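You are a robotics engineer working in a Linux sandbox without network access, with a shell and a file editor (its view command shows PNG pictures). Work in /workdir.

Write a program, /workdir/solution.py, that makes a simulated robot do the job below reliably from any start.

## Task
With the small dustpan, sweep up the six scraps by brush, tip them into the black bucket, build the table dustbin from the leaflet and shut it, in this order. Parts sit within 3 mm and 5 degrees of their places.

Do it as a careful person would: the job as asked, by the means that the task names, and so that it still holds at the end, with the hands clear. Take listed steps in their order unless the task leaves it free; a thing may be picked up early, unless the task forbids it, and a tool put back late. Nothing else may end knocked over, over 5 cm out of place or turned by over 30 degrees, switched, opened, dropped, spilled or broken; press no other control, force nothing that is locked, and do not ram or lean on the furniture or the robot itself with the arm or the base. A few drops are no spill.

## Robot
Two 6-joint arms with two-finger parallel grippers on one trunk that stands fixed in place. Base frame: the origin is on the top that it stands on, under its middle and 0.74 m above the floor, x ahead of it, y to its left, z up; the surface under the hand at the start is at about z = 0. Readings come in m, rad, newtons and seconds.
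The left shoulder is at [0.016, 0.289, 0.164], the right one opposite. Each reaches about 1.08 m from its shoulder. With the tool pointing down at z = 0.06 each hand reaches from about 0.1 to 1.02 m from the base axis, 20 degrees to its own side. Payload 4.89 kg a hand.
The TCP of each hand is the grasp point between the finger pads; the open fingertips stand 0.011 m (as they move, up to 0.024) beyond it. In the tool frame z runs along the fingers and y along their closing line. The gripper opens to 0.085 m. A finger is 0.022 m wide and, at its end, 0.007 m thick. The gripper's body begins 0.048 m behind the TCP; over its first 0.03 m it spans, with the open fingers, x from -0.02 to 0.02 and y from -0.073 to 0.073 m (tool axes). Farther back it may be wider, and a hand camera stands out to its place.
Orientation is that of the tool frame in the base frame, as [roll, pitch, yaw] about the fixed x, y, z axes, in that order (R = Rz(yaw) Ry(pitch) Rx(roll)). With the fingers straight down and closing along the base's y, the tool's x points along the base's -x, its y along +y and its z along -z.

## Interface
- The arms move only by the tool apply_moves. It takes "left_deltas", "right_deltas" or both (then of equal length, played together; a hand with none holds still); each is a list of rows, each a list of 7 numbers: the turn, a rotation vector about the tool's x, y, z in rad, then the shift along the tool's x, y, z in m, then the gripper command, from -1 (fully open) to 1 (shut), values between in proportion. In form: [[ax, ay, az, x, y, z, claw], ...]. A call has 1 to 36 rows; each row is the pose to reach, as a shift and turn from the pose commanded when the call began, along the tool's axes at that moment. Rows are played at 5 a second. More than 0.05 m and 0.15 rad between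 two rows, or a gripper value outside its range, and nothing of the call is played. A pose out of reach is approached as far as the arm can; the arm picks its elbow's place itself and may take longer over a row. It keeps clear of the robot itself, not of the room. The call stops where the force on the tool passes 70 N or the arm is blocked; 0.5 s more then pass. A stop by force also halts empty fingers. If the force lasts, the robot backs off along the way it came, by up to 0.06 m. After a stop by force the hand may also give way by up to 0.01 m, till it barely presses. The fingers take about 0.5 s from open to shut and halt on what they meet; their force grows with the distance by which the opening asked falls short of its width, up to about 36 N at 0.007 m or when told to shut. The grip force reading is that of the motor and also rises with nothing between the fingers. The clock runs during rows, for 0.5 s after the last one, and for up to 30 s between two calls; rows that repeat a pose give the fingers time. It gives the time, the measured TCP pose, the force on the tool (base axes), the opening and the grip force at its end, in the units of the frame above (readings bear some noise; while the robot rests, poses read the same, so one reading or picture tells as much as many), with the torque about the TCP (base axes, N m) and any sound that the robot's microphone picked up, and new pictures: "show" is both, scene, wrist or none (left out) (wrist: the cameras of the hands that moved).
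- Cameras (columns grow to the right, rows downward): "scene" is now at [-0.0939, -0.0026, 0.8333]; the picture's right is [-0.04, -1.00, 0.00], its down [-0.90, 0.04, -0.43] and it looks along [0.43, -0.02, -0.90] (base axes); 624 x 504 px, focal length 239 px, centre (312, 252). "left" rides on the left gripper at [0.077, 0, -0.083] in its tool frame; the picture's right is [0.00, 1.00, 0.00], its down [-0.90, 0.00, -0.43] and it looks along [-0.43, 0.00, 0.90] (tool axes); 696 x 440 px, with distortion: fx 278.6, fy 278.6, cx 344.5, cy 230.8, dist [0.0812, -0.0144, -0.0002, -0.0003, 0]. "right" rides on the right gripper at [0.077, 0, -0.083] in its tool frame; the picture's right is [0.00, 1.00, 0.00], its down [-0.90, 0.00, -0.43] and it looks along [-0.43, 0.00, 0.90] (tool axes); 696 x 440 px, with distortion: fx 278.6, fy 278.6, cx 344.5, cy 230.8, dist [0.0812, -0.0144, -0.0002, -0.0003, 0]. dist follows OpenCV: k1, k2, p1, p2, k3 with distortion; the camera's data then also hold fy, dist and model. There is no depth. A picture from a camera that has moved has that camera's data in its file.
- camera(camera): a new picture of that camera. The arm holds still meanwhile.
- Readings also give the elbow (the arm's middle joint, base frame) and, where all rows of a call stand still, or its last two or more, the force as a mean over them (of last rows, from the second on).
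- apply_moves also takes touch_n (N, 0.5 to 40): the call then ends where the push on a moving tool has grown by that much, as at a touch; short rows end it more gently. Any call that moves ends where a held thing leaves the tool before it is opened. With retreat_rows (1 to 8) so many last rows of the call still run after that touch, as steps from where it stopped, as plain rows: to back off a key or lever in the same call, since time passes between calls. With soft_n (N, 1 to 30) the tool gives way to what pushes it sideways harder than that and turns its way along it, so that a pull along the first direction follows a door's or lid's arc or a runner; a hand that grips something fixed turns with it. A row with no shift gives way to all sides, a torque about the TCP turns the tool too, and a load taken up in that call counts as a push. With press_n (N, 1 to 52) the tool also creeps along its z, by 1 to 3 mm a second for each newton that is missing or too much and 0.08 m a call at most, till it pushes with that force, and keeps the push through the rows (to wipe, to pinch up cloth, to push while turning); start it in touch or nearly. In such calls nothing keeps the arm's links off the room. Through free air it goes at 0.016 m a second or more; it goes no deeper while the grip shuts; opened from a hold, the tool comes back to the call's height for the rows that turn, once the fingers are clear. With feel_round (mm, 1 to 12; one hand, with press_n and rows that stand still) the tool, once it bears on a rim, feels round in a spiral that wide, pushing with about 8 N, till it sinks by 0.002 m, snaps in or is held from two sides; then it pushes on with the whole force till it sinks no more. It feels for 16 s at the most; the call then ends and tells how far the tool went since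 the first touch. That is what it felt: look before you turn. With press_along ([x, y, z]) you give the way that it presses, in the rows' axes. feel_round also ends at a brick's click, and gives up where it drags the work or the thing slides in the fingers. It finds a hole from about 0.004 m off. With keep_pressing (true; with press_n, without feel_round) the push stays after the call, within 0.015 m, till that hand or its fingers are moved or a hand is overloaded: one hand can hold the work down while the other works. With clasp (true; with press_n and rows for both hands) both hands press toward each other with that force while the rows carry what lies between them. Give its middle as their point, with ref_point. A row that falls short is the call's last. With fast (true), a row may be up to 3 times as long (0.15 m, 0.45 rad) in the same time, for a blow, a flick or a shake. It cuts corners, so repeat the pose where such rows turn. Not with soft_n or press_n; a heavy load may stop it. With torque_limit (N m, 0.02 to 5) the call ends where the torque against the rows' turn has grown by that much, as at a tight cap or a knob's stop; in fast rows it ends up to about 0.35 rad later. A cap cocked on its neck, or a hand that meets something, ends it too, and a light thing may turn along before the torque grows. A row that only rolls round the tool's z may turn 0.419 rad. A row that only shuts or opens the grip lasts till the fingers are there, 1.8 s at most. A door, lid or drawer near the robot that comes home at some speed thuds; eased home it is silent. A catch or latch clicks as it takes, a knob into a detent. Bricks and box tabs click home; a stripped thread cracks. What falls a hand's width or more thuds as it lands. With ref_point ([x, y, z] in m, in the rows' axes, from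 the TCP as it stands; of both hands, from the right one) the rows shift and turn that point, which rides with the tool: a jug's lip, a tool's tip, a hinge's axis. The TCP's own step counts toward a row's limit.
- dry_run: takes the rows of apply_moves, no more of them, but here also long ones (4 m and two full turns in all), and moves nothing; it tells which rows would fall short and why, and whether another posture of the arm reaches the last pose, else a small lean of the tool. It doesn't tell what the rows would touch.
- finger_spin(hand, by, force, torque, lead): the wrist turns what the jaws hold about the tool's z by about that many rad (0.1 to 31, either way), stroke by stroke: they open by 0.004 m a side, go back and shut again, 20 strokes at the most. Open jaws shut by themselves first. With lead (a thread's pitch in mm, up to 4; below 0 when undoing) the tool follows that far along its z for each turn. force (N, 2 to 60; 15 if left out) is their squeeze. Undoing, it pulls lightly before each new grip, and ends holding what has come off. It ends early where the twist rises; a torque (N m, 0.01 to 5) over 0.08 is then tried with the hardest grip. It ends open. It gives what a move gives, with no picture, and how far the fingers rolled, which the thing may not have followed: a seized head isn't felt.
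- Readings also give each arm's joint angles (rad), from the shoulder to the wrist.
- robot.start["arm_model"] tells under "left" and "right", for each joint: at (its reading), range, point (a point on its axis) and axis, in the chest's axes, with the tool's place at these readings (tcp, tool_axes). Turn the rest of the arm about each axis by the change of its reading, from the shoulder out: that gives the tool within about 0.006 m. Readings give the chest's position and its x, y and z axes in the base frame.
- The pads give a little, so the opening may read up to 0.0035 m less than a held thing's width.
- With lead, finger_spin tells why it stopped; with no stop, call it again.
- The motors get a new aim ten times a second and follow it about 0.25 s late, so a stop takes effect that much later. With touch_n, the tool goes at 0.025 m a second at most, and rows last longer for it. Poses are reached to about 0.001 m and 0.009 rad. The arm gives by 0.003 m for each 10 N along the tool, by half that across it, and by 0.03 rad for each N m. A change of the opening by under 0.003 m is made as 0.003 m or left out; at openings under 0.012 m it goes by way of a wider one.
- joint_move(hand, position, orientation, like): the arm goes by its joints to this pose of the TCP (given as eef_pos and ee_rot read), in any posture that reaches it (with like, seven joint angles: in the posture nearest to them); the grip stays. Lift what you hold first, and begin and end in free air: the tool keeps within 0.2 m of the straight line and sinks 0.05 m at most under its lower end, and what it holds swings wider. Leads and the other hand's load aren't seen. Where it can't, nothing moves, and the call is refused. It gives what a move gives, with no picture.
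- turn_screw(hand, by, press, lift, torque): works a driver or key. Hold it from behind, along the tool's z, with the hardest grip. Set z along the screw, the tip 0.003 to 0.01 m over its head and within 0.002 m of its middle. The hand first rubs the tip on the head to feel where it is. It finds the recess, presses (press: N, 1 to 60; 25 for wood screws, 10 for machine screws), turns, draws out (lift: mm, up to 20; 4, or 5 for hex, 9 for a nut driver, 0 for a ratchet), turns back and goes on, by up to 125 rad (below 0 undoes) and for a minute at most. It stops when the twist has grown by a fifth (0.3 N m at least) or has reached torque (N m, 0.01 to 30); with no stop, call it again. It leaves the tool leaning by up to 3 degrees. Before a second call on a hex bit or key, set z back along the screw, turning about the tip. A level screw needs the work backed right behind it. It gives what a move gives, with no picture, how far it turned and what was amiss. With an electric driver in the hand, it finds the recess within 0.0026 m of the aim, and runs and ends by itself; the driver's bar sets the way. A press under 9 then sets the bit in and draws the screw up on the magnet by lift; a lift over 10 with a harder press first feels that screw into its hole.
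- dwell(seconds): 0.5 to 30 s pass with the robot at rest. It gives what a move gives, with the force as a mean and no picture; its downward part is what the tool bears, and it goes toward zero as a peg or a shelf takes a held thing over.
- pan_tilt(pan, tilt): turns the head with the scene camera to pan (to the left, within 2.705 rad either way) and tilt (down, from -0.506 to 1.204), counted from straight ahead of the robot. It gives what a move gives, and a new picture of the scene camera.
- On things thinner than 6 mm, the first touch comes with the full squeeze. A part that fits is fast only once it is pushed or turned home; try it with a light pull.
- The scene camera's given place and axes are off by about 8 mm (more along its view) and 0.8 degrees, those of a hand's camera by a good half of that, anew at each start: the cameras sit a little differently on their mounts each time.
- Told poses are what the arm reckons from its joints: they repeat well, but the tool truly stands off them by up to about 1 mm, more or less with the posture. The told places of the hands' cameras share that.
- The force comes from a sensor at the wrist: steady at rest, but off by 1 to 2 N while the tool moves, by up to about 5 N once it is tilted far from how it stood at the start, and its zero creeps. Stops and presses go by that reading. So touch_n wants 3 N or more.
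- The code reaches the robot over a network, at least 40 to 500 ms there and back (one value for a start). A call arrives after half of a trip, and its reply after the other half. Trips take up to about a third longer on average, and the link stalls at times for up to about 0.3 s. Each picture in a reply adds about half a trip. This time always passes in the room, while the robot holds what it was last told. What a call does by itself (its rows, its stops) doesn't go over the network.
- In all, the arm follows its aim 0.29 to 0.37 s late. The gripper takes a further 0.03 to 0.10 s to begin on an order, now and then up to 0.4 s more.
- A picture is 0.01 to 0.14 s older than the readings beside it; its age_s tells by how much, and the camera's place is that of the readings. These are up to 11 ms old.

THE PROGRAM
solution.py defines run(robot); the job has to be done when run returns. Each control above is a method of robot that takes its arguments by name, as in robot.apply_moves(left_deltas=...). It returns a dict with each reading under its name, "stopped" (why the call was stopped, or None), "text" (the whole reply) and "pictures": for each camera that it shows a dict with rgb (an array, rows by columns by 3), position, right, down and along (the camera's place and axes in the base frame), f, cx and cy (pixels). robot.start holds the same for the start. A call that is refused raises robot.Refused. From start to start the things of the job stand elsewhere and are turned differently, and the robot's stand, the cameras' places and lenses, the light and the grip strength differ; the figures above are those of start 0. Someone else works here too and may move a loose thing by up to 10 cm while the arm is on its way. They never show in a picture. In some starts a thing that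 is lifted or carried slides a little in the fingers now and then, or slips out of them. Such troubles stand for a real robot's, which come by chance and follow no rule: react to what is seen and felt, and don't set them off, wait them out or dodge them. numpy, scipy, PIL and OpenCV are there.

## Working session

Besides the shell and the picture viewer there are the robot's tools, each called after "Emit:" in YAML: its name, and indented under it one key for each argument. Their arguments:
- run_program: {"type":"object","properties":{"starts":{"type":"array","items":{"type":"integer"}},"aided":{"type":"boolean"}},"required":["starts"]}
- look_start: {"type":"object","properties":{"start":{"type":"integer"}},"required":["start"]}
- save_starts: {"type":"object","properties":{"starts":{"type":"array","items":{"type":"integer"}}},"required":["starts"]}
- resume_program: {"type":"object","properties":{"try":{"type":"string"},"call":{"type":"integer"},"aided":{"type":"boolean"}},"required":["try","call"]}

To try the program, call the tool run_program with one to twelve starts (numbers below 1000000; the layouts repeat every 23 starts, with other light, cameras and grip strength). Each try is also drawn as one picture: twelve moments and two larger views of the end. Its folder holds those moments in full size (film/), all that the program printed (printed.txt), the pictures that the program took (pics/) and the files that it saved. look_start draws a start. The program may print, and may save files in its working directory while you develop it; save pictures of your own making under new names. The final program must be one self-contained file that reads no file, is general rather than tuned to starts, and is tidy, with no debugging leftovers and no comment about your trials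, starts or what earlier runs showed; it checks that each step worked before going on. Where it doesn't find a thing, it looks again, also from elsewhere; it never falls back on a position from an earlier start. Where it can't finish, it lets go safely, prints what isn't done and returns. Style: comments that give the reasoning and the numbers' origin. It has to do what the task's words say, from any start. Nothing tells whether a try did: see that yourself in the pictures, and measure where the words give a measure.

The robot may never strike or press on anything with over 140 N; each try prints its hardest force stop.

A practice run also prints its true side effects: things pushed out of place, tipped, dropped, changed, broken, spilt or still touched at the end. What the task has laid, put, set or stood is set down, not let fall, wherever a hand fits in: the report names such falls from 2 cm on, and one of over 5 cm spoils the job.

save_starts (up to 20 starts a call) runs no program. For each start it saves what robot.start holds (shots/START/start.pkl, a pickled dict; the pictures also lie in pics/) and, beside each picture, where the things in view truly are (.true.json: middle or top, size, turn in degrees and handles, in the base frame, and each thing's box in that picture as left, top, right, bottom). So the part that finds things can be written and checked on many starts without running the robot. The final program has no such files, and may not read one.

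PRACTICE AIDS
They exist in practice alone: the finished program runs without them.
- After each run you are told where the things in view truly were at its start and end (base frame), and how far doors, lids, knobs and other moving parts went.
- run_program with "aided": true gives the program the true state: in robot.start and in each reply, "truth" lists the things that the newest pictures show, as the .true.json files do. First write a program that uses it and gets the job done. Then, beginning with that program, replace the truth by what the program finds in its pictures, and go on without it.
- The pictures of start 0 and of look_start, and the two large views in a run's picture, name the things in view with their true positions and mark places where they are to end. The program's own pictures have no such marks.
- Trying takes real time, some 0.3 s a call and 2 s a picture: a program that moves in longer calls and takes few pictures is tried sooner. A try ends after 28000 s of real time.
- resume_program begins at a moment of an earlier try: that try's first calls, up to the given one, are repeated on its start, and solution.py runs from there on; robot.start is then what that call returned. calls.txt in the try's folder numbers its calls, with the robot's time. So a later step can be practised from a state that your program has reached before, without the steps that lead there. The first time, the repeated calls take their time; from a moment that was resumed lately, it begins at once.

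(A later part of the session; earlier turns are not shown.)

```bash
cd /workdir; cat src/80_build.py src/90_run.py
```

```text
# ---------------------------------------------------------------------------------------
# Building, in the order of the leaflet. Seats are poses in the plinth's frame, whose -y is
# the bin's front; the heights are those at which the parts come to rest.
# ---------------------------------------------------------------------------------------

FLOOR, LEDGE, SHELL_TOP, COLLAR_FOOT, CLIP_FOOT = 0.012, 0.046, 0.150, 0.140, 0.145
UNCLICKED = 0.001      # how much higher a part rests before it has clicked
COLLAR_TOP = COLLAR_FOOT + 0.03
# The spots on which the two hands press for each click. A part clicks only under a straight
# push, and the clips sit outside the bin's foot, so that the other hand must hold it down.
PRESS = {"shell": [[(side * 0.0635, 0, SHELL_TOP + UNCLICKED) for side in (-1, 1)],
                   [(0, side * 0.0535, SHELL_TOP + UNCLICKED) for side in (-1, 1)]],
         "collar": [[(side * 0.0595, 0, COLLAR_TOP + UNCLICKED) for side in (-1, 1)]],
         "hook": [[(-0.081, 0, CLIP_FOOT + 0.023), (0.0595, 0, COLLAR_TOP)]],
         "comb": [[(0.081, 0, CLIP_FOOT + 0.023), (-0.0595, 0, COLLAR_TOP)]],
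         "label": [[(side * 0.003, -0.074, CLIP_FOOT + 0.023), (side * 0.0595, 0.005, COLLAR_TOP)] for side in (-1, 1)]}
PUSHES = (5, 10, 15, 20, 25, 30)      # N a hand; the task gives 6 to 30 N for push fits


def finished_bin(site):
    """The outside of the finished bin, with its lid open, at this pose of the plinth."""
    collar, lid = Thing("collar", COLLAR, site @ shift(z=COLLAR_FOOT)), open_lid()
    lid.move(collar.pose)
    return [Thing("shell", SHELL, site @ shift(z=FLOOR)), collar, lid] + [
        Thing(name, KINDS[name].shape, site @ shift(z=CLIP_FOOT) @ frame) for name, frame in TENONS.items()]


def lid_strokes(site):
    """Tool paths on which the front edge of the shut fingertips leads the lid down, 95 mm from
    its hinge. They begin behind the open lid and end on the shut one."""
    hinge = site @ shift(z=COLLAR_FOOT) @ HINGE
    spots = [apply(turn(x=-angle), (0, -0.095, 0.001)) + (0, 0.011, 0) for angle in np.linspace(108, 0, 19) * DEG]
    return [np.array([hinge @ shift(*spot) @ turn(y=lean) @ turn(z=side * math.pi / 2) @ DOWN @ shift(z=-tip_reach(0)) for spot in spots])
            for lean in np.array([0, -15, 15]) * DEG for side in (-1, 1)]


class Builder(Sweeper):
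    """Builds the bin and shuts it."""

    def __init__(self, robot):
        super().__init__(robot)
        self.clicked = []

    def press_poses(self, name, site, things):
        """Poses in which the shut fingertips of both hands bear on a part's spots, or None. The hands
        lean apart by the same angle, so that their pushes cancel but for the downward part. To keep off
        the lid they may lean a little askew; the table's friction takes the twist of that."""
        best = (np.inf, None)
        for spots, order, lean, skew in itertools.product(PRESS[name], (1, -1), np.array([12, 18, 25]) * DEG, (0, -0.2, 0.2)):
            spots, options = apply(site, spots)[::order], []
            for hand, spot, away in zip(HANDS, spots, spots - spots[::-1]):
                leaning = flat(*spot[:2], math.atan2(away[1], away[0]) + skew, spot[2]) @ turn(y=lean) @ DOWN
                poses = np.array([leaning @ turn(z=roll) @ shift(z=-tip_reach(0)) for roll in np.arange(4) * math.pi / 2])
                free = np.min([self.slack(hand, poses @ shift(z=-back), 0, things, WORK).min(1) for back in (0.008, 0.04)], 0) > 0
                # Shut, the fingertips are 22 by 14 mm; they bear best with their long side across the lean.
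                options.append([(0.3 * (i % 2 == 0) + 0.05 * abs(joints(hand, poses)[0][i, 5]), poses[i], figure(hand, poses[i:i + 1], 0)[0])
                                for i in np.flatnonzero(free)])
            for left, right in itertools.product(*options):
                gap = ball_gaps(left[2], right[2])
                cost = left[0] + right[0] + 2 * lean + 5 * abs(skew) + 20 * max(0.07 - gap, 0)
                if gap > ARMS_APART + 0.003 and cost < best[0]:
                    best = (cost, {"left": left[1], "right": right[1]})
        return best[1]

    def lid_stroke(self, site, things):
        """A hand and its path for shutting the lid, or None."""
        for path, hand in itertools.product(lid_strokes(site), HANDS):
            poses = np.concatenate([[shift(z=0.04) @ path[0]], path[:-1], [shift(z=0.05) @ path[-1]]])
            if self.slack(hand, poses, 0, [thing for thing in things if thing.name != "lid"], WORK).min() > 0:
                return hand, path
        return None

    def choose_site(self):
        """A pose for the plinth at which both hands can work on the bin, and the loose things that
        lie too near it. Best is the middle of the table, with the bin's front toward the robot."""
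        plinth = self.named("plinth")
        outline = np.mgrid[-0.065:0.066:0.01, -0.055:0.056:0.01, 0:1].T.reshape(-1, 3)
        sites = [(-0.8, plinth.pose @ turn(z=flip)) for flip in FLIPS] + [
            (0, flat(x, y, yaw * DEG)) for x in np.arange(0.2, 0.39, 0.02) for y in np.arange(-0.12, 0.13, 0.02) for yaw in (-90, -70, -110)]
        ranked = []
        for cost, site in sites:
            # The parts that go on after the shell must still be within reach beside it.
            near = [thing for thing in self.in_sight(plinth) if thing.room(apply(site, outline)).min()
                    < (0.05 if thing.name in TENONS else 0.008 if thing.name in ("roll", "pod", "lid") else 0.025)]
            near = [thing for thing in near if thing.name != "lid"]
            # The shoulders swing 0.22 m round the arms' columns, at the height of the bin.
            between = all(norm(site[:2, 3] - (SHOULDER * MIRROR[hand])[:2]) > 0.35 for hand in HANDS)
            if between and all(thing.loose for thing in near):
                cost += 4 * norm(site[:2, 3] - (0.29, 0)) + 0.8 * wrap(yaw_of(site) + math.pi / 2) ** 2
                ranked.append((cost + sum(0.6 + 3 * thing.shape.radius for thing in near), site, near))
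        for _, site, near in sorted(ranked, key=lambda entry: entry[0])[:60]:
            fixed = [thing for thing in self.things if not thing.loose and thing.name != "lid"]
            whole = finished_bin(site)
            if self.lid_stroke(site, fixed + whole) and all(
                    self.press_poses(name, site, fixed + (whole[:1] if name == "shell" else whole)) for name in PRESS):
                return site, near
        raise NoWay("there is no place at which both hands can build the bin")

    def lay_plinth(self):
        self.catch_up()
        plinth = self.named("plinth")
        site, near = self.choose_site()
        self.reserved["bin"] = [Thing("site", Shape([Prism(200, 180, 0, 150)]), site)]
        for thing in near:
            self.put_aside(thing)
        if not same_place("plinth", plinth.pose, site, 0.005, 0.1):
            self.bring(plinth, [lowering(site @ turn(z=flip)) for flip in FLIPS])
        plinth.pose = min((plinth.pose @ turn(z=flip) for flip in FLIPS), key=lambda pose: apart(pose, site)[1])
        plinth.loose = False

    def seat(self, thing, seats, entry, shorts=(0,), play=0.003, guide=None):
        """Puts a part on the bin, at any of its seats, and sees that it lies there. It meets its seat
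        at the entry height; where the fingers have no room it is let go one of the shorts above it."""
        plinth = self.named("plinth")

        def tracks():
            return [lowering(plinth.pose @ shift(z=short) @ seat, entry - short, 100 * short) for seat in seats for short in shorts]

        def once(whim):
            # A part that slipped out over its seat may have dropped right into it.
            over_seat = norm((thing.middle() - apply(plinth.pose @ seats[0], thing.shape.middle))[:2]) < 0.03
            if thing in self.missing and over_seat and self.sits(thing, seats[0], play):
                return
            self.catch_up()
            planned = tracks()
            way = self.take(thing, planned, whim)
            chosen, self.heard = [track is way.track for track in planned].index(True), ""
            self.put(way.hand, tracks()[chosen], plinth, guide and self.named(guide))
            if not self.sits(thing, seats[chosen // len(shorts)], play, way.hand):
                raise Trouble(f"the {thing.name} does not sit in its place")

        if thing.loose:
            self.persist(once)
            plinth.riders.append(thing)
            thing.loose = False

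    def sits(self, thing, seat, play, hand=None):
        """Whether a part lies within the play (and the task's 5 degrees) of its seat, as seen from three
        sides; the first may be that of the hand which let it go. The same pictures fix the bin's pose anew."""
        plinth, tilt = self.named("plinth"), min(0.004 / thing.shape.radius, 0.15)
        thing.put(plinth.pose @ seat)
        views = [self.look(hand)] if hand else []
        views += self.look_at(thing.middle(), 0.2, 3 - len(views))
        self.missing = [other for other in self.missing if other not in (thing, plinth)]
        if not self.follow_up(plinth, views, ON_TABLE):
            self.lose(plinth)
        thing.put(plinth.pose @ seat)
        if not self.follow_up(thing, views, (0.004, 0.004, 0.004, tilt, tilt, tilt)):
            self.lose(thing)
        if thing in self.missing or not same_place(thing.name, thing.pose, plinth.pose @ seat, play, 5 * DEG):
            return False
        if thing.name in PRESS:      # these have no play, so their seat is known better than a picture tells
            thing.put(plinth.pose @ seat)
        return True

    def press(self, name):
        """Presses on a part's spots with both hands, harder step by step, until it clicks."""
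        poses = self.press_poses(name, self.named("plinth").pose, self.things)
        if not poses:
            raise NoWay(f"the hands have no room to press the {name}")
        first, second = RANDOM.permutation(HANDS)
        for hand in (first, second):
            self.grip(hand, 0)
            self.travel(hand, poses[hand] @ shift(z=-0.04), then=[poses[hand]], other_stays=hand == second)
        for hand in HANDS:
            self.feel(hand, poses[hand] @ shift(z=-0.005), force=3)
        try:
            for push in PUSHES:
                self.send({hand: np.tile(np.eye(4), (8, 1, 1)) for hand in HANDS}, press_n=push)
                if "snap" in self.heard:
                    break
        finally:
            # Both let go together, or the one that stayed might tip the bin.
            self.send({hand: np.array([shift(z=-back) for back in (0.004, 0.012, 0.025, 0.045)]) for hand in HANDS})

    def click(self, thing):
        def once(_):
            if "snap" not in self.heard:
                self.press(thing.name)
            if "snap" not in self.heard:
                self.follow_up(self.named("plinth"), self.look_at(thing.middle(), 0.25), ON_TABLE)
                raise Trouble(f"the {thing.name} does not click")
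        if thing in self.clicked:
            return
        self.persist(once, 3)
        self.clicked.append(thing)
        thing.move(shift(z=-UNCLICKED))
        if "pop" in self.heard and thing.name != "shell":
            # A joint below has come apart; a push on the collar shuts both that there are.
            self.heard = ""
            self.press("collar")

    def lay_rolls(self):
        # The right pocket is filled first, with the roll that lies farther right, or with the one that is in it already.
        rolls = sorted((thing for thing in self.things if thing.name == "roll"), key=lambda roll: (roll.loose, roll.middle()[1]))
        places = sorted((-POCKET * MM, POCKET * MM), key=lambda x: apply(self.named("plinth").pose, (x, 0, 0))[1])
        for roll, x in zip(rolls, places):
            self.seat(roll, [flat(x, 0, flip, FLOOR + 0.0125) @ turn(y=rolled) @ shift(z=-0.0125)
                             for flip in FLIPS for rolled in np.array([0, -30, 30]) * DEG], 0.01, (0, 0.004))

    def lay_pod(self):
        self.seat(self.named("pod"), [flat(0, 0, yaw, FLOOR) for yaw in np.arange(0, 360, 30) * DEG], 0.01)

    def fit_shell(self):
        self.seat(self.named("shell"), [flat(0, 0, flip, FLOOR + UNCLICKED) for flip in FLIPS], 0.01)
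        self.click(self.named("shell"))

    def hang_bucket(self):
        # The bucket can slide 3 mm in the shell, but hoop and collar go over it only if it is near the middle.
        self.seat(self.named("bucket"), [flat(0, 0, flip, LEDGE) for flip in FLIPS], SHELL_TOP - LEDGE, play=0.0025)

    def lay_hoop(self):
        # The inner finger would meet the bucket's rim, 2 mm below the hoop's top, before the hoop is down.
        self.seat(self.named("hoop"), [flat(0, 0, flip, SHELL_TOP) for flip in FLIPS], 0.01, (0.0075, 0.0085), guide="bucket")

    def fit_collar(self):
        self.seat(self.named("collar"), [shift(z=COLLAR_FOOT + UNCLICKED)], 0.021, guide="hoop")
        self.click(self.named("collar"))

    def fit_clip(self, name):
        self.seat(self.named(name), [shift(z=CLIP_FOOT + UNCLICKED) @ TENONS[name]], 0.015, (0.0015, 0.004))
        self.click(self.named(name))

    def shut_lid(self, whim):
        plinth, lid = self.named("plinth"), self.named("lid")
        if not self.follow_up(plinth, self.look_at(lid.pose[:3, 3], 0.28), ON_TABLE):
            self.find(plinth)
        stroke = self.lid_stroke(plinth.pose, self.things)
        if not stroke:
            raise NoWay("no hand has room to shut the lid")
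        hand, path = stroke
        self.grip(hand, 0)
        self.travel(hand, shift(z=0.04) @ path[0], then=path)
        self.feel(hand, path[0])
        self.play(hand, lines(path[:-1], 0.005), touch_n=10)
        self.feel(hand, shift(z=-0.003) @ path[-1], 0.002, 4 + 8 * whim)
        self.glide(hand, shift(z=0.06) @ self.pose(hand))
        # Of all its angles, the lid is taken to stand at the one that suits the pictures best.
        hinge = self.named("collar").pose @ HINGE
        lid.put(hinge)
        views, fits = self.look_at(lid.middle(), 0.25, 2, (50,)), []
        for angle in np.arange(0, 100, 8) * DEG:
            lid.put(hinge @ turn(x=-angle))
            fits.append((fit(lid, views, self.in_sight(), (0.001, 0.001, 0.001, 0.05, 0, 0), hinge)[0], lid.pose.copy()))
        lid.put(max(fits, key=lambda entry: entry[0])[1])
        if apart(lid.pose, hinge)[1] > 4 * DEG:
            raise Trouble("the lid still stands open")


def steps_of(job):
    return {"find the things": job.survey,
            "sweep the scraps into the bucket": job.sweep,
            "lay the plinth": lambda: job.persist(lambda _: job.lay_plinth()),
            "lay the rolls in": job.lay_rolls,
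            "lay the pod in": job.lay_pod,
            "click the shell on": job.fit_shell,
            "hang the bucket in": job.hang_bucket,
            "lay the hoop on": job.lay_hoop,
            "click the collar on": job.fit_collar,
            **{f"click the {name} on": functools.partial(job.fit_clip, name) for name in TENONS},
            "shut the lid": lambda: job.persist(job.shut_lid, 3),
            "put the tools back": job.tidy_up}


def run(robot):
    job = Builder(robot)
    steps = steps_of(job)
    try:
        for what, step in list(steps.items()):
            job.persist(lambda _: step(), 2)
            del steps[what]
    except Exception as trouble:      # whatever it was, the hands have to let go safely
        print(f"Stopped: {trouble}. Not done: {'; '.join(steps)}.")
    job.stand_clear()
```

```bash
cd /workdir; cat src/62_watcher.py src/54_search.py
```

```text
# ---------------------------------------------------------------------------------------
# Looking.
# ---------------------------------------------------------------------------------------

# The first pictures: the camera's place, its heading and its lean from straight down (degrees).
# The hands stay above the 0.27 m of the leaflet, and the arms' low shoulders swing little.
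SURVEY = {"right": [(0.30, -0.36, 0.42, 0, 10), (0.36, -0.10, 0.40, 0, 45), (0.36, -0.20, 0.42, 80, 20),
                    (0.42, -0.08, 0.42, 160, 15), (0.30, 0.05, 0.40, -80, 20), (0.22, -0.12, 0.36, 0, 5)],
          "left": [(0.32, 0.24, 0.42, 0, 10), (0.36, 0.10, 0.40, 0, 45), (0.36, 0.20, 0.42, -80, 20),
                   (0.42, 0.12, 0.42, -160, 15), (0.32, 0.14, 0.42, 80, 25), (0.22, 0.08, 0.40, 0, 5)]}
WHOLE_TABLE = ((0.3, 0), (1.1, 1.8), 0.003)
# Shares of a thing's edges met in a picture: a right pose has 0.4 to 0.9, a wrong one up to
# 0.35 after a search, and about 0.1 where the thing is gone.
SURE, FOUND, THERE, GONE = 0.45, 0.36, 0.28, 0.14
ON_TABLE = (0.004, 0.004, 0, 0, 0, 0.07)      # the doubt about a thing that was seen from afar
ON_BIN = (0.001, 0.001, 0, 0, 0, 0.008)       # and about the bin: the arms differ by that much


def camera_pose(picture):
    pose = shift(*picture["position"])
    pose[:3, :3] = Rotation.from_matrix(np.column_stack([picture[axis] for axis in ("right", "down", "along")])).as_matrix()
    return pose


class Watcher(Mover):
    """Finds the things with the hands' cameras, and notices when one is no longer in its place."""

    def __init__(self, robot):
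        super().__init__(robot)
        self.mount = {hand: inverse(self.pose(hand)) @ camera_pose(robot.start["pictures"][hand]) for hand in HANDS}
        self.mount_error = {hand: np.eye(4) for hand in HANDS}
        self.table = None
        self.missing = []      # things that have to be looked for before they are touched
        self.inspected = []    # clips of which it is known which way up they lie

    def lose(self, thing):
        if thing not in self.missing:
            self.missing.append(thing)
        if thing in self.inspected:
            self.inspected.remove(thing)

    def named(self, name):
        return next(thing for thing in self.things if thing.name == name)

    def in_sight(self, *without):
        """The things that may hide others."""
        return self.others(self.table, *without)

    def camera_at(self, hand, x, y, z, heading, lean):
        """The tool pose that puts its camera at a place, leaning from straight down toward the heading."""
        return flat(x, y, heading, z) @ turn(y=-lean) @ DOWN @ turn(z=math.pi / 2) @ inverse(self.mount[hand])

    def look(self, hand):
        picture = self.robot.camera(camera=hand)["pictures"][hand]
        told = camera_pose(picture)
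        fingers = Thing("fingers", gripper_shape(self.gap(hand)), told @ inverse(self.mount[hand]))
        body = np.concatenate([MAST, self.balls(hand)[0, :WRIST_BALLS.start], self.balls(OTHER[hand])[0, :LOAD_BALLS.start]])
        view = View(picture, told @ self.mount_error[hand], fingers, body)
        if not self.load[hand]:
            self.review(view)
        return view

    def review(self, view):
        """Notes the loose things, or the bin, that a picture should show well and does not."""
        for thing in self.others(*self.load.values(), *self.missing):
            if (thing.loose or thing.name == "plinth") and norm(thing.middle() - view.camera[:3, 3]) < 0.4:
                pose = thing.pose.copy()
                share, count = fit(thing, [view], self.in_sight(), ON_TABLE, rounds=1)
                thing.put(pose)
                if share < GONE and count > 0.2 * max(len(part.shape.points) for part in thing.group()):
                    self.lose(thing)

    def follow_up(self, thing, views, doubt, frame=None, least=THERE):
        """Corrects a thing's pose by new pictures. Returns whether they show it near where it was."""
        pose = thing.pose.copy()
        if fit(thing, views, self.in_sight(), doubt, frame)[0] >= least:
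            return True
        thing.put(pose)
        return False

    def look_at(self, point, distance, count=2, leans=(20, 35, 50)):
        """Pictures of a point, taken by the empty hands from sides as different as can be."""
        options = []
        for hand in HANDS:
            if not self.load[hand]:
                sides = list(itertools.product(np.arange(0, 360, 20) * DEG, np.array(leans) * DEG, distance + np.array([0, 0.07, 0.15])))
                rays = np.array([(math.cos(h) * math.sin(t), math.sin(h) * math.sin(t), -math.cos(t)) for h, t, _ in sides])
                eyes = point - np.array(sides)[:, 2:] * rays
                poses = np.array([self.camera_at(hand, *eye, *side[:2]) for eye, side in zip(eyes, sides)])
                for i in np.flatnonzero(self.slack(hand, poses, FULL_GAP, self.others(*self.load.values()), TRANSIT).min(1) > 0):
                    sight = np.array([(*(point + part * (eyes[i] - point)), 0.01) for part in np.linspace(0.3, 1, 6)], "f4")
                    own = np.concatenate([MAST, figure(hand, poses[i:i + 1], FULL_GAP)[0, :WRIST_BALLS.start]])
                    blocked = hidden(sight[:1, :3] * 0.5 + point * 0.5, eyes[i], self.in_sight(*self.load.values()))[0]
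                    cost = 4 * sides[i][2] + 0.8 * norm(eyes[i] - SHOULDER * MIRROR[hand]) + 2 * blocked
                    if not shaded(point[None], eyes[i], own + (0, 0, 0, 0.02))[0]:
                        options.append((cost, hand, poses[i], rays[i], sight))
        views, taken, last = [], [], None
        for _ in range(count + 8):
            if len(views) == count or not options:
                break
            costs = [cost + 0.15 * apart(pose, self.pose(hand))[1] + 0.3 * (last == OTHER[hand])
                     - 1.5 * min([norm(ray - other) for other in taken], default=0) for cost, hand, pose, ray, _ in options]
            _, hand, pose, ray, sight = options.pop(int(np.argmin(costs)))
            try:
                self.travel(hand, pose, sight=sight)
            except Trouble:
                options = [option for option in options if option[1] != hand or apart(option[2], pose)[0] > 0.1]
                continue
            taken.append(ray)
            self.grip(hand, FULL_GAP)
            views.append(self.look(hand))
            last = hand
        return views

    def scan(self):
        """Pictures that cover the whole table."""
        spots = apply(self.table.pose, [(x, y, 0) for y in (-0.48, -0.2, 0.1, 0.42) for x in (-0.15, 0.15)])
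        return [view for spot in spots for view in self.look_at(spot, 0.38, 1, (10, 25, 40))]

    def survey(self):
        """Calibrates the cameras and finds all things. Until then, the back of the table counts as taken."""
        self.things = [Thing("unseen", Shape([Prism(400, 1600, 0, 270, x=760)]), np.eye(4))]
        for hand in HANDS:
            self.glide(hand, raised(self.pose(hand), 0.34), 1.0)
        for hand in HANDS:
            self.travel(hand, WAITING[hand], other_stays=True)
        views = []
        for hand, places in SURVEY.items():
            own = []
            for x, y, z, heading, lean in places:
                self.travel(hand, self.camera_at(hand, x, y, z, heading * DEG, lean * DEG), other_stays=True)
                own.append(self.look(hand))
            self.travel(hand, WAITING[hand], other_stays=True)
            self.mount_error[hand] = mount_error(own)
            for view in own:
                view.camera = view.camera @ self.mount_error[hand]
            views += own
        self.take_stock(Chart(views, *WHOLE_TABLE))
        return views

    def take_stock(self, chart):
        self.table = Thing("table", WALLS, chart.places(TABLE, np.eye(4), np.arange(-6, 6.1, 0.5) * DEG, 1)[0][1])
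        leaflet = Thing("leaflet", LEAFLET, chart.places(LEAFLET, np.eye(4), np.arange(-15, 16) * DEG, 1)[0][1])
        self.things = [self.table, leaflet]
        for name, kind in KINDS.items():
            for _ in range(2 if name == "roll" else 1):
                thing = Thing(name, kind.shape, shift(z=-1))
                if name == "collar":
                    thing.riders.append(open_lid())
                    thing.riders[0].move(thing.pose)
                if locate(thing, chart, self.in_sight()) < SURE:
                    self.missing.append(thing)
                self.things += thing.group()

    def find(self, thing):
        """Looks for a thing round its last known place and, failing that, all over the table."""
        for wide, least in ((False, FOUND), (True, FOUND), (True, THERE)):
            if wide:
                locate(thing, Chart(self.scan(), *WHOLE_TABLE), self.in_sight(thing))
            spot, pose = thing.middle() * (1, 1, 0), thing.pose.copy()
            views = self.look_at(spot + 0.02 * UP, 0.3, 3, (15, 30, 45))
            if views and locate(thing, Chart(views, spot[:2], 0.45, 0.003), self.in_sight(thing)) >= least:
                self.missing = [other for other in self.missing if other is not thing]
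                return
            thing.put(pose)
        raise Trouble(f"the {thing.name} is nowhere to be seen")

    def inspect(self, thing):
        """Which way up a clip lies shows only from near by and from several sides."""
        views = self.look_at(thing.middle(), 0.17, 3, (35, 50))
        pose = thing.pose.copy()
        if not views or locate(thing, Chart(views, thing.middle()[:2], 0.16, 0.002), self.in_sight(thing)) < THERE:
            thing.put(pose)
            self.lose(thing)
            raise Trouble(f"the {thing.name} is not where it was")
        self.inspected.append(thing)

    def catch_up(self):
        """Finds again whatever has gone from its place."""
        for thing in list(self.missing):
            self.find(thing)


# ---------------------------------------------------------------------------------------
# Searching. Pictures from several places are laid over each other in a level plane: what
# really lies at that height coincides, and all else blurs.
# ---------------------------------------------------------------------------------------

class Chart:
    """A part of the table (middle, size and cell in m) as these views show it."""

    def __init__(self, views, middle, size, cell):
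        counts = [fft.next_fast_len(math.ceil(length / cell)) for length in np.broadcast_to(size, 2)]
        axes = [centre + (np.arange(count) - count // 2) * cell for centre, count in zip(middle, counts)]
        self.views, self.cell = views, cell
        self.grid = np.stack(np.meshgrid(*axes, [0.0], indexing="ij"), -1)[:, :, 0].astype("f4")
        self.spectra = {}

    def layers(self, height, bare=False):
        """For each view: the view, its tones in the plane at this height, and where they count."""
        for view in self.views:
            pixels = view.pixels(self.grid + height * UP)
            valid = view.inside(pixels) & (sample(view.bare if bare else view.free, pixels, cv2.INTER_NEAREST) > 0)
            if valid.any():
                yield view, sample(view.tones, pixels), valid

    def spectrum(self, height):
        """The Fourier transform of the edges at this height. An edge is a complex number with
        twice its angle, so that its two sides add up while clutter cancels."""
        if height not in self.spectra:
            total, count = np.zeros(self.grid.shape[:2], "c8"), 1.0
            for _, tones, valid in self.layers(height):
                gx, gy = (cv2.Sobel(tones, -1, *order, scale=1 / 8) for order in ((0, 1), (1, 0)))
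                xx, xy, yy = dot(gx, gx), dot(gx, gy), dot(gy, gy)
                total += valid * (yy - xx - 2j * xy) / (xx + yy + (1.3 * FAINT_EDGE) ** 2)
                count = count + valid
            self.spectra[height] = fft.fft2(ndimage.gaussian_filter(total / count, 0.7).astype("c8"))
        return self.spectra[height]

    def places(self, shape, rest, yaws, count):
        """The likeliest places, as (score, pose), of a shape that lies in this rest."""
        thing = Thing("", shape, rest)
        points, tangents = apply(rest, shape.points), shape.tangents @ rest[:3, :3].T
        eyes = [(x * shape.radius, y * shape.radius, 0.45) for x, y in ((-1.5, 0), (1.5, 0), (0, -1.5), (0, 1.5))]
        weight = sum(1.0 - hidden(points, np.array(eye), [thing]) for eye in eyes)
        weight *= (np.abs(tangents[:, 2]) < 0.3) & (np.abs(shape.normals @ rest[2, :3]) < 0.08)
        level = np.rint(points[:, 2] / (2 * self.cell)).astype(int)
        levels = sorted(set(level), key=lambda k: -weight[level == k].sum())[:3]
        weight /= weight[np.isin(level, levels)].sum()
        best, best_yaw = np.full(self.grid.shape[:2], -1.0, "f4"), np.zeros(self.grid.shape[:2])
        for yaw in yaws:
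            cells = np.rint(apply(turn(z=yaw), points)[:, :2] / self.cell).astype(int) % best.shape
            edge = weight * np.exp(2j * (np.arctan2(tangents[:, 1], tangents[:, 0]) + yaw))
            product = 0
            for k in levels:
                stamp = np.zeros(best.shape, "c8")
                np.add.at(stamp, tuple(cells[level == k].T), edge[level == k])
                height = round(np.average(points[level == k, 2], weights=weight[level == k] + 1e-9), 3)
                product = product + self.spectrum(height) * fft.fft2(stamp).conj()
            score = fft.ifft2(product).real
            best_yaw[score > best] = yaw
            best = np.maximum(best, score)
        return [(best[cell], flat(*self.grid[cell][:2], best_yaw[cell]) @ rest)
                for cell in peaks(best, min(shape.radius / 2, 0.03) / self.cell)[:count]]

    def spots(self, tint, count):
        """Where patches of this tint lie, the clearest first. Glare pales a colour but keeps
        its hue, so only the direction away from grey is judged."""
        total, seen = np.zeros(self.grid.shape[:2], "f4"), 1.0
        hue = (np.array(tint) - GREY) / norm(np.array(tint) - GREY)
        for view, tones, valid in self.layers(0.02, bare=True):
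            colour = tones[..., 1:] - view.table_tint - GREY
            along, off = colour @ hue, colour @ [hue[1], -hue[0]]
            total += valid * np.clip(along / norm(np.array(tint) - GREY) * 4 - 2, 0, 1) * (np.abs(off) < 0.2 * along)
            seen = seen + valid
        score = ndimage.gaussian_filter(total / seen, 0.006 / self.cell)
        return [self.grid[cell] for cell in peaks(score, 0.02 / self.cell)[:count] if score[cell] > 0.08]

    def oddness(self, things, height, where):
        """How much each cell differs in tint or grain from the surface round it (0 to 1; shade
        changes neither). Only cells in "where" count."""
        points, scores = self.grid[::2, ::2].reshape(-1, 3), [np.full(where.shape, np.nan)]

        def mean(values, weight, sigma):
            weight = weight.astype("f4")[..., None]
            total = cv2.GaussianBlur(np.dstack([values * weight, weight]), (0, 0), sigma / self.cell)
            return total[..., :-1] / (total[..., -1:] + 1e-6)

        for view, tones, valid in self.layers(height, bare=True):
            shown = (valid & where)[::2, ::2].ravel()
            shown[shown] = ~hidden(points[shown] + (height - 0.002) * UP, view.camera[:3, 3], things)
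            shown = cv2.erode(shown.reshape(where[::2, ::2].shape).astype("u1"), np.ones((3, 3)))
            valid = cv2.resize(shown, where.shape[::-1], interpolation=cv2.INTER_NEAREST) > 0
            plain = valid
            for _ in range(3):
                stain = norm(mean(tones[..., 1:] - mean(tones[..., 1:], plain, 0.018), valid, 0.002))
                plain = valid * np.where(stain < 0.04, 1, 0.01)
            grain = np.abs(mean(tones[..., :1] - mean(tones[..., :1], valid, 0.004), valid, 0.001))[..., 0]
            score = mean(np.minimum(stain / 0.12 + grain / 0.3, 1)[..., None], valid, 0.002)[..., 0]
            scores.append(np.where(valid, score, np.nan))
        count = np.isfinite(scores).sum(0)
        median = np.take_along_axis(np.sort(scores, 0), np.maximum(count - 1, 0)[None] // 2, 0)[0]
        return np.where(count > 1, median, 0)      # one view alone is misled by whatever stands in front

    def footprints(self, things, spare):
        """The cells that lie under these things, or less than "spare" from that."""
        covered = np.zeros(self.grid.shape[:2], "u1")
        for thing in things:
            for outline in thing.shape.footprints:
                cells = (apply(thing.pose, outline) - self.grid[0, 0])[:, 1::-1] / self.cell
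                cv2.fillConvexPoly(covered, cv2.convexHull(np.rint(cells).astype("i4")), 1)
        return ndimage.distance_transform_edt(covered == 0) * self.cell <= spare if covered.any() else covered > 0

    def litter(self, table, things, least):
        """Where scraps lie on the table, the clearest first, down to the least clearness given."""
        where = (np.abs(apply(inverse(table.pose), self.grid)[..., :2]) < (0.38, 0.63)).all(-1) & (self.grid[..., 0] > 0.01)
        where &= ~self.footprints([thing for thing in things if thing.lowest() < 0.02], 0.003)
        where &= from_feet(self.grid) > 0.02      # the shade round them
        return self.blots(where, things, 0, least)

    def blots(self, where, things, floor, least):
        """Where scraps lie among these cells of a floor at this height."""
        # A scrap is some 18 mm across: this blur leaves it at about 0.8, and a stray edge at 0.3.
        score = ndimage.gaussian_filter(self.oddness(things, floor + 0.006, where), 0.004 / self.cell)
        return [self.grid[cell].astype(float) for cell in peaks(score, 0.008 / self.cell) if score[cell] > least]


GREY = np.array([-0.07, -0.2])      # the tint of a grey thing, counted from that of the table


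def peaks(score, spacing):
    """The cells that are highest within this many cells, the highest first."""
    cells = np.argwhere((score == ndimage.maximum_filter(score, 2 * int(spacing) + 1)) & (score > 0))
    return sorted(map(tuple, cells), key=lambda cell: -score[cell])


def resting(shape, attitude):
    """The pose in which a shape lies on the table in this attitude, with its middle over the origin."""
    lowest = apply(attitude, shape.skin)[:, 2].min() if tilt_of(attitude) > 0 else 0
    return shift(*-apply(attitude, shape.middle)[:2], -lowest) @ attitude


def clip_attitudes(shape):
    """A clip can lie on either side, or on any long face of the hull round its profile."""
    corners = cv2.convexHull(np.concatenate([shape.skin, shape.points])[:, ::2].astype("f4") / MM)[:, 0]
    corners = cv2.approxPolyDP(corners, 1.0, True)[:, 0]
    faces = [b - a for a, b in zip(corners, np.roll(corners, -1, 0)) if norm(b - a) > 9]
    return [turn(y=math.atan2(z, x)) for x, z in faces] + [turn(x=side * math.pi / 2) for side in (-1, 1)]


class Kind:
    """How to find a kind of thing: its attitudes on the table, the turn about its z after which
    it looks the same, and for the small ones the tint, counted from that of the table."""

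    def __init__(self, shape, period, attitudes=(np.eye(4),), tint=None):
        self.shape, self.period, self.tint = shape, period * DEG, tint
        self.rests = [resting(shape, attitude) for attitude in attitudes]


# In the order in which they are looked for: the plainest first, which then claim their places.
KINDS = {"shell": Kind(SHELL, 180), "bucket": Kind(BUCKET, 180), "hoop": Kind(HOOP, 180), "plinth": Kind(PLINTH, 180),
         "collar": Kind(COLLAR, 360), "pan": Kind(PAN, 360), "brush": Kind(BRUSH, 180),
         "roll": Kind(ROLL, 180, tint=(-0.45, -0.11)), "pod": Kind(POD, 5, tint=(0.09, 0.64)),
         "comb": Kind(COMB, 360, clip_attitudes(COMB), (0.43, 0.72)),
         "hook": Kind(HOOK, 360, clip_attitudes(HOOK), (-0.53, -0.77)),
         "label": Kind(LABEL, 360, clip_attitudes(LABEL), (0.8, 0.4))}


def best_views(views, point, count=6):
    """The nearest views that show a point."""
    showing = [view for view in views if view.inside(view.pixels(point), 15)
               and view.free[tuple(view.pixels(point).astype(int)[::-1])]]
    return sorted(showing, key=lambda view: norm(view.camera[:3, 3] - point))[:count]


def locate(thing, chart, others):
    """Puts a thing where it suits the chart's views best. Returns the share of its edges met there."""
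    # The half-built bin is known by the last of its large parts.
    mark = [part for part in thing.group() if part is thing or part.name in ("shell", "collar")][-1]
    kind, seat, candidates, before = KINDS[mark.name], inverse(thing.pose) @ mark.pose, [], thing.pose.copy()

    def vacant(point):
        return all(norm(other.middle()[:2] - point[:2]) > min(0.4 * other.shape.radius, 0.035) for other in others)

    if kind.tint:
        for spot in [spot for spot in chart.spots(kind.tint, 8) if vacant(spot)][:1]:
            views = best_views(chart.views, spot + 0.01 * UP, 4)
            for rest, yaw in itertools.product(kind.rests, np.arange(0, kind.period - 1e-6, 30 * DEG)):
                thing.put(flat(*spot[:2], yaw) @ rest)
                share, _ = fit(thing, views, others, (0.005, 0.005, 0, 0, 0, 0.18), rounds=1)
                candidates.append((share, thing.pose.copy()))
    else:
        # A shape that is nearly the same after half a turn is tried both ways.
        for yaws in np.arange(0, kind.period - 1e-6, 5 * DEG).reshape(-1, 36):
            places = chart.places(kind.shape, kind.rests[0] @ seat, yaws, 10)
            candidates += [(score, pose @ inverse(seat)) for score, pose in places if vacant(apply(pose, kind.shape.middle))][:4]
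    fits = []
    for _, pose in sorted(candidates, key=lambda place: -place[0])[:12]:
        thing.put(pose)
        share, _ = fit(thing, best_views(chart.views, thing.middle()), others, (0.004, 0.004, 0, 0, 0, 0.1))
        fits.append((share, thing.pose.copy()))
    if not fits:
        return 0.0
    share, pose = max(fits, key=lambda entry: entry[0])
    if kind.period == math.pi:
        pose = min((pose @ turn(z=flip) for flip in FLIPS), key=lambda flipped: apart(flipped, before)[1])
    # It may lean on something; that is believed only if it suits the pictures clearly better.
    thing.put(pose)
    leaning, _ = fit(thing, best_views(chart.views, thing.middle()), others, (0.004, 0.004, 0.003, 0.06, 0.06, 0.05), rounds=4)
    if leaning < share + 0.08 or tilt_of(thing.pose @ inverse(pose)) < 3 * DEG:
        thing.put(pose)
        leaning = share
    return leaning


def same_place(name, a, b, distance, angle):
    """Whether two poses of a kind of thing are alike, its symmetry allowed for."""
    middle, period, between = KINDS[name].shape.middle, KINDS[name].period, inverse(a) @ b
    return (norm(apply(a, middle) - apply(b, middle)) < distance
            and max(tilt_of(between), abs(wrap(yaw_of(between), period))) < angle)
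```

```bash
cd /workdir; cat src/60_mover.py src/41_parts.py
```

```text
# ---------------------------------------------------------------------------------------
# Finding the way.
# ---------------------------------------------------------------------------------------

# Room that is kept free. A hand at work moves slowly and has just looked; under way it lags
# and cuts corners. The robot itself refuses to bring a hand within 35 mm of its own links.
WORK, TRANSIT, OWN_ROOM, ARMS_APART = 0.0012, 0.012, 0.038, 0.035
# The arm's balls are rough and need more; least so the last six, which lie on the tool's axis.
ARM_ROOM = np.repeat([0.011, 0.006], [ARM_BALLS.stop - ARM_BALLS.start - 6, 6])
WAITING = {"right": shift(0.42, -0.40, 0.38) @ DOWN, "left": shift(0.45, 0.27, 0.38) @ DOWN}
MARKS = np.array([(0, 0, 0), (0.077, 0, -0.083), (0, 0, -HAND_LENGTH)])      # the TCP, the camera and the wrist


def lean_of(poses):
    """How far a tool leans from straight down."""
    return np.arccos(np.clip(-poses[..., 2, 2], -1, 1))


class Mover(Rig):
    """Moves the arms clear of the things, of the robot and of each other."""

    def __init__(self, robot):
        super().__init__(robot)
        self.things = []
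        self.barred = {hand: np.zeros((0, *MARKS.shape)) for hand in HANDS}      # the marks of poses that the robot refused

    def others(self, *things):
        """All things but these and their riders."""
        group = [member for thing in things if thing for member in thing.group()]
        return [thing for thing in self.things if thing not in group]

    def load_points(self, hand):
        return apply(inverse(self.pose(hand)), self.load[hand].points()) if self.load[hand] else NO_LOAD

    def balls(self, hand, poses=None):
        """The figure of an arm with its present opening and load; by default, as it stands."""
        return figure(hand, self.pose(hand)[None] if poses is None else poses, self.gap(hand), self.load_points(hand))

    def slack(self, hand, poses, gaps, things, spare, load=NO_LOAD, other_arm=None):
        """By how much each tool pose (rows) keeps more than the room due, for each ball of the
        robot and each other limit (columns). The other arm counts by the balls given, or else
        by its fixed column."""
        balls = figure(hand, poses, gaps, load)
        arm, hands, loads = balls[:, ARM_BALLS], balls[:, HAND_BALLS], balls[:, LOAD_BALLS]
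        if other_arm is None:
            other_arm = self.balls(OTHER[hand])[0, COLUMN]

        def room(some, within):
            return np.minimum(distance_to(things, some[..., :3], within), some[..., 2]) - some[..., 3]

        # The balls round the gripper's body and links are rougher than those of the pads, and a load may sag.
        rough = np.minimum(HAND[:, 5] - HAND[:, 5].min(), 0.003)
        return np.column_stack([
            room(arm, 0.095) - ARM_ROOM - spare, room(hands, 0.06) - spare - rough, room(loads, 0.03) - 1.7 * spare,
            0.1 * joints(hand, poses)[1],
            ball_gaps(hands, balls[:, LOWER_ARM]) - OWN_ROOM, ball_gaps(hands, balls[:, FOREARM_BALLS]) - 0.015,
            ball_gaps(balls[:, WRIST_BALLS], balls[:, LOWER_ARM]) - 0.02, ball_gaps(loads, balls[:, :WRIST_BALLS.start]) - 0.015,
            ball_gaps(balls[:, ARM_BALLS.start:], MAST) - 0.018, ball_gaps(balls[:, FOREARM_BALLS.stop:LOAD_BALLS.start], TRUNK),
            norm(carried(poses, MARKS)[:, None] - self.barred[hand]).max(2).min(1, initial=1.0) - 0.05,
            ball_gaps(balls[:, ARM_BALLS.start:], other_arm) - ARMS_APART])

    def route(self, hand, start, goal, gap, things, load=NO_LOAD, other_arm=None):
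        """Legs that lead from start to goal, or None. The hand rises no higher than it must, so
        that a thing which slips out does not fall far."""
        def check(poses):
            return self.slack(hand, poses, gap, things, TRANSIT, load, other_arm)

        ends = np.stack([start, goal])
        tight = check(ends)
        if self.slack(hand, ends[1:], gap, things, 0, load, other_arm).min() < -0.002:
            return None

        def free(poses):
            # Where an end is in a tight spot, the room is won back as the hand gets away from it.
            away = [0.1 * norm(poses[:, :2, 3] - end[:2, 3]) + 0.01 * norm(rotvec(inverse(end) @ poses)) for end in ends]
            due = np.minimum(np.minimum(tight[0] + away[0][:, None], tight[1] + away[1][:, None]), 0) - 0.0007
            return (check(poses) >= due).all()

        def swung(a, b):
            for winding in (0, 1, -1):
                poses = swing(hand, a, b, winding)
                if joints(hand, poses)[1].min() > min(joints(hand, ends)[1].min(), 0) - 0.02 and free(poses[::4]) and free(poses):
                    return poses
            return None

        if apart(start, goal)[0] < 0.05 and apart(start, goal)[1] < 0.3 and free(line(start, goal, 0.008)):
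            return [line(start, goal)]
        tops = [[start], [goal]]
        for height in np.arange(min(start[2, 3], goal[2, 3]), 0.48, 0.03):
            for top in tops:
                if top[-1][2, 3] < height < top[-1][2, 3] + 0.031 and free(line(top[-1], raised(top[-1], height), 0.01)):
                    top.append(raised(top[-1], height))
            a, b = tops[0][-1], tops[1][-1]
            if height < max(a[2, 3], b[2, 3]) + 1e-6 and (across := swung(a, b)) is not None:
                return [line(start, a), across, line(b, goal)]
        return self.detour(hand, tops, check, swung)

    def detour(self, hand, tops, check, swung):
        """Legs by way of a third pose, drawn at random; tops are the poses above the start and
        the goal that can be reached straight up."""
        start, goal = tops[0][0], tops[1][0]
        vias = np.array([shift(*RANDOM.uniform((0.1, -0.65, 0.2), (0.65, 0.65, 0.5)) - end[:3, 3]) @ end for end in (start, goal) * 150])
        vias[:, :3, :3] = Rotation.from_rotvec(RANDOM.uniform(-2, 2, (len(vias), 1)) * UP).as_matrix() @ vias[:, :3, :3]
        vias = vias[joints(hand, vias)[1] > 0.1]
        vias = vias[check(vias).min(1) > 0]
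        for via in vias[np.argsort(norm(vias[:, :3, 3] - start[:3, 3]) + norm(vias[:, :3, 3] - goal[:3, 3]))][:25]:
            a, b = ([pose for pose in top if pose[2, 3] <= via[2, 3] or pose is top[0]][-1] for top in tops)
            if (there := swung(a, via)) is not None and (back := swung(via, b)) is not None:
                return [line(start, a), there, back, line(b, goal)]
        return None

    def parkings(self, hand, busy):
        """Poses, the nearest first, in which this arm is clear of the things and of these balls."""
        here, side = self.pose(hand), MIRROR[hand]
        poses = [raised(here, height) for height in (0.25, 0.35)]
        for bearing, reach, height in itertools.product(np.arange(-140, 70, 20) * DEG, (0.3, 0.42, 0.55), (0.25, 0.38, 0.5)):
            place = (SHOULDER * (1, 1, 0) + (reach * math.cos(bearing), reach * math.sin(bearing), height)) * side
            if self.load[hand]:
                poses += [shift(*place) @ turn(z=yaw) @ shift(*-here[:3, 3]) @ here for yaw in (-1, 0, 1)]
            else:
                poses.append(shift(*place) @ turn(z=bearing * side[1]) @ DOWN)
        poses = np.array(poses)
        poses = poses[joints(hand, poses)[1] > 0]
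        poses = poses[self.slack(hand, poses, self.gap(hand), self.others(self.load[hand]), TRANSIT, self.load_points(hand),
                                 self.balls(OTHER[hand])[0]).min(1) > 0]
        gaps = np.array([ball_gaps(balls, busy) for balls in self.balls(hand, poses)[:, ARM_BALLS.start:]])
        # An arm that waits on its own side is least likely to be in the way again.
        cost = 0.5 * norm(poses[:, :3, 3] - here[:3, 3]) + norm(poses[:, :3, 3] - WAITING[hand][:3, 3]) - 3 * np.minimum(gaps, 0.15)
        return [poses[i] for i in np.argsort(cost) if gaps[i] > ARMS_APART]

    def in_the_way(self, hand, busy):
        return ball_gaps(self.balls(hand)[0, ARM_BALLS.start:], busy) < ARMS_APART

    def my_route(self, hand, goal, other_arm=None):
        return self.route(hand, self.pose(hand), goal, self.gap(hand), self.others(self.load[hand]), self.load_points(hand), other_arm)

    def run_legs(self, hand, legs, then=()):
        """Runs the legs and returns True, unless the robot would refuse one of their poses or of
        those that come then. Such a pose is barred from later plans."""
        if sum(map(len, [*legs, then])) > 1 and (pose := self.refused(hand, np.array([*np.concatenate(legs), *then]))) is not None:
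            self.barred[hand] = np.concatenate([self.barred[hand], carried(pose[None], MARKS)])
            return False
        for leg in legs:
            if max(apart(self.pose(hand), leg[-1])) > 0.002 or len(leg) > 1:
                self.follow(hand, leg, 0.6 if self.load[hand] else 1.0)
        return True

    def make_way(self, hand, busy):
        """Legs that take this arm out of the space of these balls: each way that there is."""
        if not self.in_the_way(hand, busy):
            yield [self.pose(hand)[None]]
        for pose in self.parkings(hand, busy)[:5]:
            if legs := self.my_route(hand, pose, self.balls(OTHER[hand])[0]):
                yield legs

    def plan(self, hand, goal, work):
        """Legs on which the other arm makes way, and legs for this hand to its goal; or None.
        Best is if the other arm is clear of the shortest route, and not only of the work."""
        other = OTHER[hand]
        if legs := self.my_route(hand, goal):
            for aside in self.make_way(other, np.concatenate([work, thinned(self.balls(hand, np.concatenate(legs)))])):
                return aside, legs
            for aside in itertools.islice(self.make_way(other, work), 3):
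                if legs := self.my_route(hand, goal, self.balls(other, aside[-1][-1:])[0]):
                    return aside, legs
        return None

    def travel(self, hand, goal, then=(), sight=np.zeros((0, 4), "f4"), other_stays=False):
        """Takes a hand to a pose. The other arm first makes way, also for the poses that this
        hand takes then and for the balls round a line of sight, unless it is to stay."""
        for _ in range(4):
            if other_stays:
                plan = [], self.my_route(hand, goal, self.balls(OTHER[hand])[0])
            else:
                work = np.concatenate([thinned(self.balls(hand, np.array([goal, *then]))), sight])
                plan = self.plan(hand, goal, work)
                if not plan and self.my_route(hand, goal):
                    # The arms may hem each other in, so that this one has to withdraw to its own side first.
                    middle = np.array([(x, 0.1 * MIRROR[hand][1], z, 0.2) for x in (0.1, 0.3, 0.5) for z in (0, 0.25, 0.5)], "f4")
                    self.run_legs(hand, next(self.make_way(hand, middle), []))
                    plan = self.plan(hand, goal, work)
            if not plan or not plan[1]:
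                break
            if self.run_legs(OTHER[hand], plan[0]) and self.run_legs(hand, plan[1], then):
                return
        raise NoWay(f"the {hand} hand finds no way to {goal[:3, 3].round(2)}")


def thinned(balls):
    """One list of the balls of several figures, with one ball left of all that nearly coincide."""
    balls = balls[:, ARM_BALLS.start:].reshape(-1, 4)
    balls = balls[np.argsort(-balls[:, 3], kind="stable")]
    return balls[np.unique(np.rint(balls[:, :3] / 0.02), axis=0, return_index=True)[1]] + np.float32((0, 0, 0, 0.008))


# The parts, measured in close pictures. Each has its origin in the middle of its foot.
POCKET = 38.25      # from the plinth's middle to that of a roll's pocket, in mm
PLINTH = Shape([Prism(130, 110, 0, 12, corner=22), Prism(120, 100, 12, 22, corner=17, wall=4, taper=-1),
                Prism(112, 80, 12, 20.5, role="recess"), Prism(30, 30, 12, 20.5, corner=15, role="recess"),
                Prism(49, 80, 12, 20.5, role="plain")]
               + [prism for side in (-1, 1) for prism in (
                   Prism(27.5, 62, 12, 20.5, x=side * POCKET, role="recess"),
                   Prism(112, 9, 12, 20.5, y=side * 35.5, role="plain"), Prism(4, 80, 12, 20.5, x=side * 54, role="plain"))])
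LYING = shift(z=0.0127) @ turn(x=math.pi / 2)
ROLL = Shape([Prism(25.6, 25.6, -half, half, corner=12.8, frame=LYING) for half in (30, 12.1)], step=0.002)     # with its band
POD = Shape([Prism(28, 28, 0.5, 23.4, corner=14, taper=0.5)], step=0.002)
SHELL = Shape([Prism(130, 110, 0, 138, corner=22, wall=3), Prism(137, 117, 124, 128, corner=25, wall=4),
               Prism(126, 106, 30, 34, corner=20, wall=12)], step=0.006)
BUCKET = Shape([Prism(118, 98, 0, 114, corner=17, wall=3, taper=5), Prism(106, 86, 0, 3, corner=10, role="plain"),
                Prism(104, 84, 0, 3, corner=9, role="recess")], step=0.006)
HOOP = Shape([Prism(128.5, 108.5, 0, 12, corner=22, wall=4.2)])
# The collar's hinge is on its +y side. The tenons are named after the clips that go on them,
# as the leaflet's view from the front has them; a clip's +x points away from the bin.
TENONS = {"hook": flat(-0.084, 0, math.pi), "comb": flat(0.084, 0, 0), "label": flat(0, -0.076, -math.pi / 2)}
COLLAR = Shape([Prism(138, 118, 0, 26, corner=25, wall=3), Prism(134, 114, 26, 30, corner=23, wall=13, taper=-2)]
               + [Prism(26, 35, 2, 5, x=-4, frame=frame) for frame in TENONS.values()]
               + [Prism(3.5, 16, 5, 20.5, taper=-1, frame=frame) for frame in TENONS.values()]
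               + [Prism(12, 8, 30, 36, x=x, y=54, role="plain") for x in (-36, 36)])
HINGE = shift(0, 0.054, 0.032)
LID_OPEN = 95.5 * DEG
LID = Shape([Prism(124, 101, -2, 1, y=-52.5, corner=18), Prism(36, 18, -2, 1, y=-112)], step=0.006)
CLIP = [Prism(14, 30, 0, 22), Prism(8.5, 20, -1, 0, frame=turn(x=math.pi), role="recess")]     # with its slot
COMB = Shape(CLIP + [Prism(15, 2.8, 13.5, 21.5, x=14.5, y=y) for y in np.linspace(-13.5, 13.5, 6)], step=0.002)
HOOK = Shape(CLIP + [Prism(17, 5, 13.5, 17, x=15.5, y=y) for y in (-11, 11)]
             + [Prism(4, 5, 17, 24, x=22, y=y) for y in (-11, 11)], step=0.002)
LABEL = Shape(CLIP + [Prism(2.6, 42, 2, 22, x=8.3)], [[(-7, -15, 16.5), (-7, 15, 16.5)]], step=0.002)
# The dustpan's origin is the middle of its lip, and its handle points along +y.
SLOPE = shift(0, 0.055, 0.034) @ turn(x=math.atan2(28, 52))
PAN = Shape([Prism(110, 81, 0, 3, y=60.5, role="plain"), Prism(110, 3, 0, 40, y=99.5, role="plain"),
             Prism(110, 20, -0.5, 0, y=10.5, frame=turn(x=0.14), role="plain"), Prism(17.5, 68, 25.5, 38, y=135, corner=2)]
            + [prism for x in (-53.5, 53.5) for prism in (
                Prism(3, 46, 0, 35, x=x, y=78, role="plain"), Prism(3, 27, 0, 20, x=x, y=42, role="plain"),
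                Prism(3, 57, -6, 0, x=x, y=-28.5, frame=SLOPE, role="plain"))],
            mirrored([(0, 0, 0), (55, 0, 0), (55, 101, 0), (0, 101, 0)])
            + mirrored([(55, 3, 6), (55, 55, 34), (55, 101, 40), (0, 101, 40)])
            + mirrored([(52, 3, 6), (52, 55, 34), (52, 98, 40), (0, 98, 40)])
            + mirrored([(0, 20, 3), (52, 20, 3), (52, 98, 3), (0, 98, 3)])
            + mirrored([(55, 101, 0), (55, 101, 40)]))
BRUSH = Shape([Prism(84, 33.5, 31, 51.5, corner=4), Prism(77, 28, 0, 31, taper=1)], step=0.003)
SCRAP = Shape([Prism(22, 22, 0, 13, corner=11)])
# The table has walls 15 mm behind its far and left edges; the arms keep off as if they stood at the edges.
TABLE, WALLS = (Shape([Prism(800, 1300, -20, 0, role="recess"), Prism(200, 1600, 0, 1000, x=500 + behind, role="plain"),
                       Prism(1200, 200, 0, 1000, y=750 + behind, role="plain")], step=0.012) for behind in (15, 0))
# The leaflet stands like a tent, with its printed side toward -x.
LEAFLET = Shape([Prism(20, 420, -280, 0, x=side * -10, frame=shift(z=0.265) @ turn(y=-side * 0.345), role="plain")
                 for side in (-1, 1)] + [Prism(204, 440, -3, -2, role="plain")],
                [[(-96, -210, 0), (-96, 210, 0), (0, 210, 265), (0, -210, 265), (-96, -210, 0)]], step=0.008)


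def gripper_shape(gap):
    """What the hand's own camera sees of the fingers: the pads and the links behind them."""
    tip, face = tip_reach(gap) / MM, gap / 2 / MM
    return Shape([Prism(wide, deep, tip - back, tip - front, y=side * (face + off + deep / 2), role="plain")
                  for side in (-1, 1) for wide, deep, back, front, off in
                  ((23, 8.5, 39, -0.5, -0.3), (18, 12, 45, 4, 4), (30, 22, 70, 30, 3), (42, 50, 100, 42, 6))])
```

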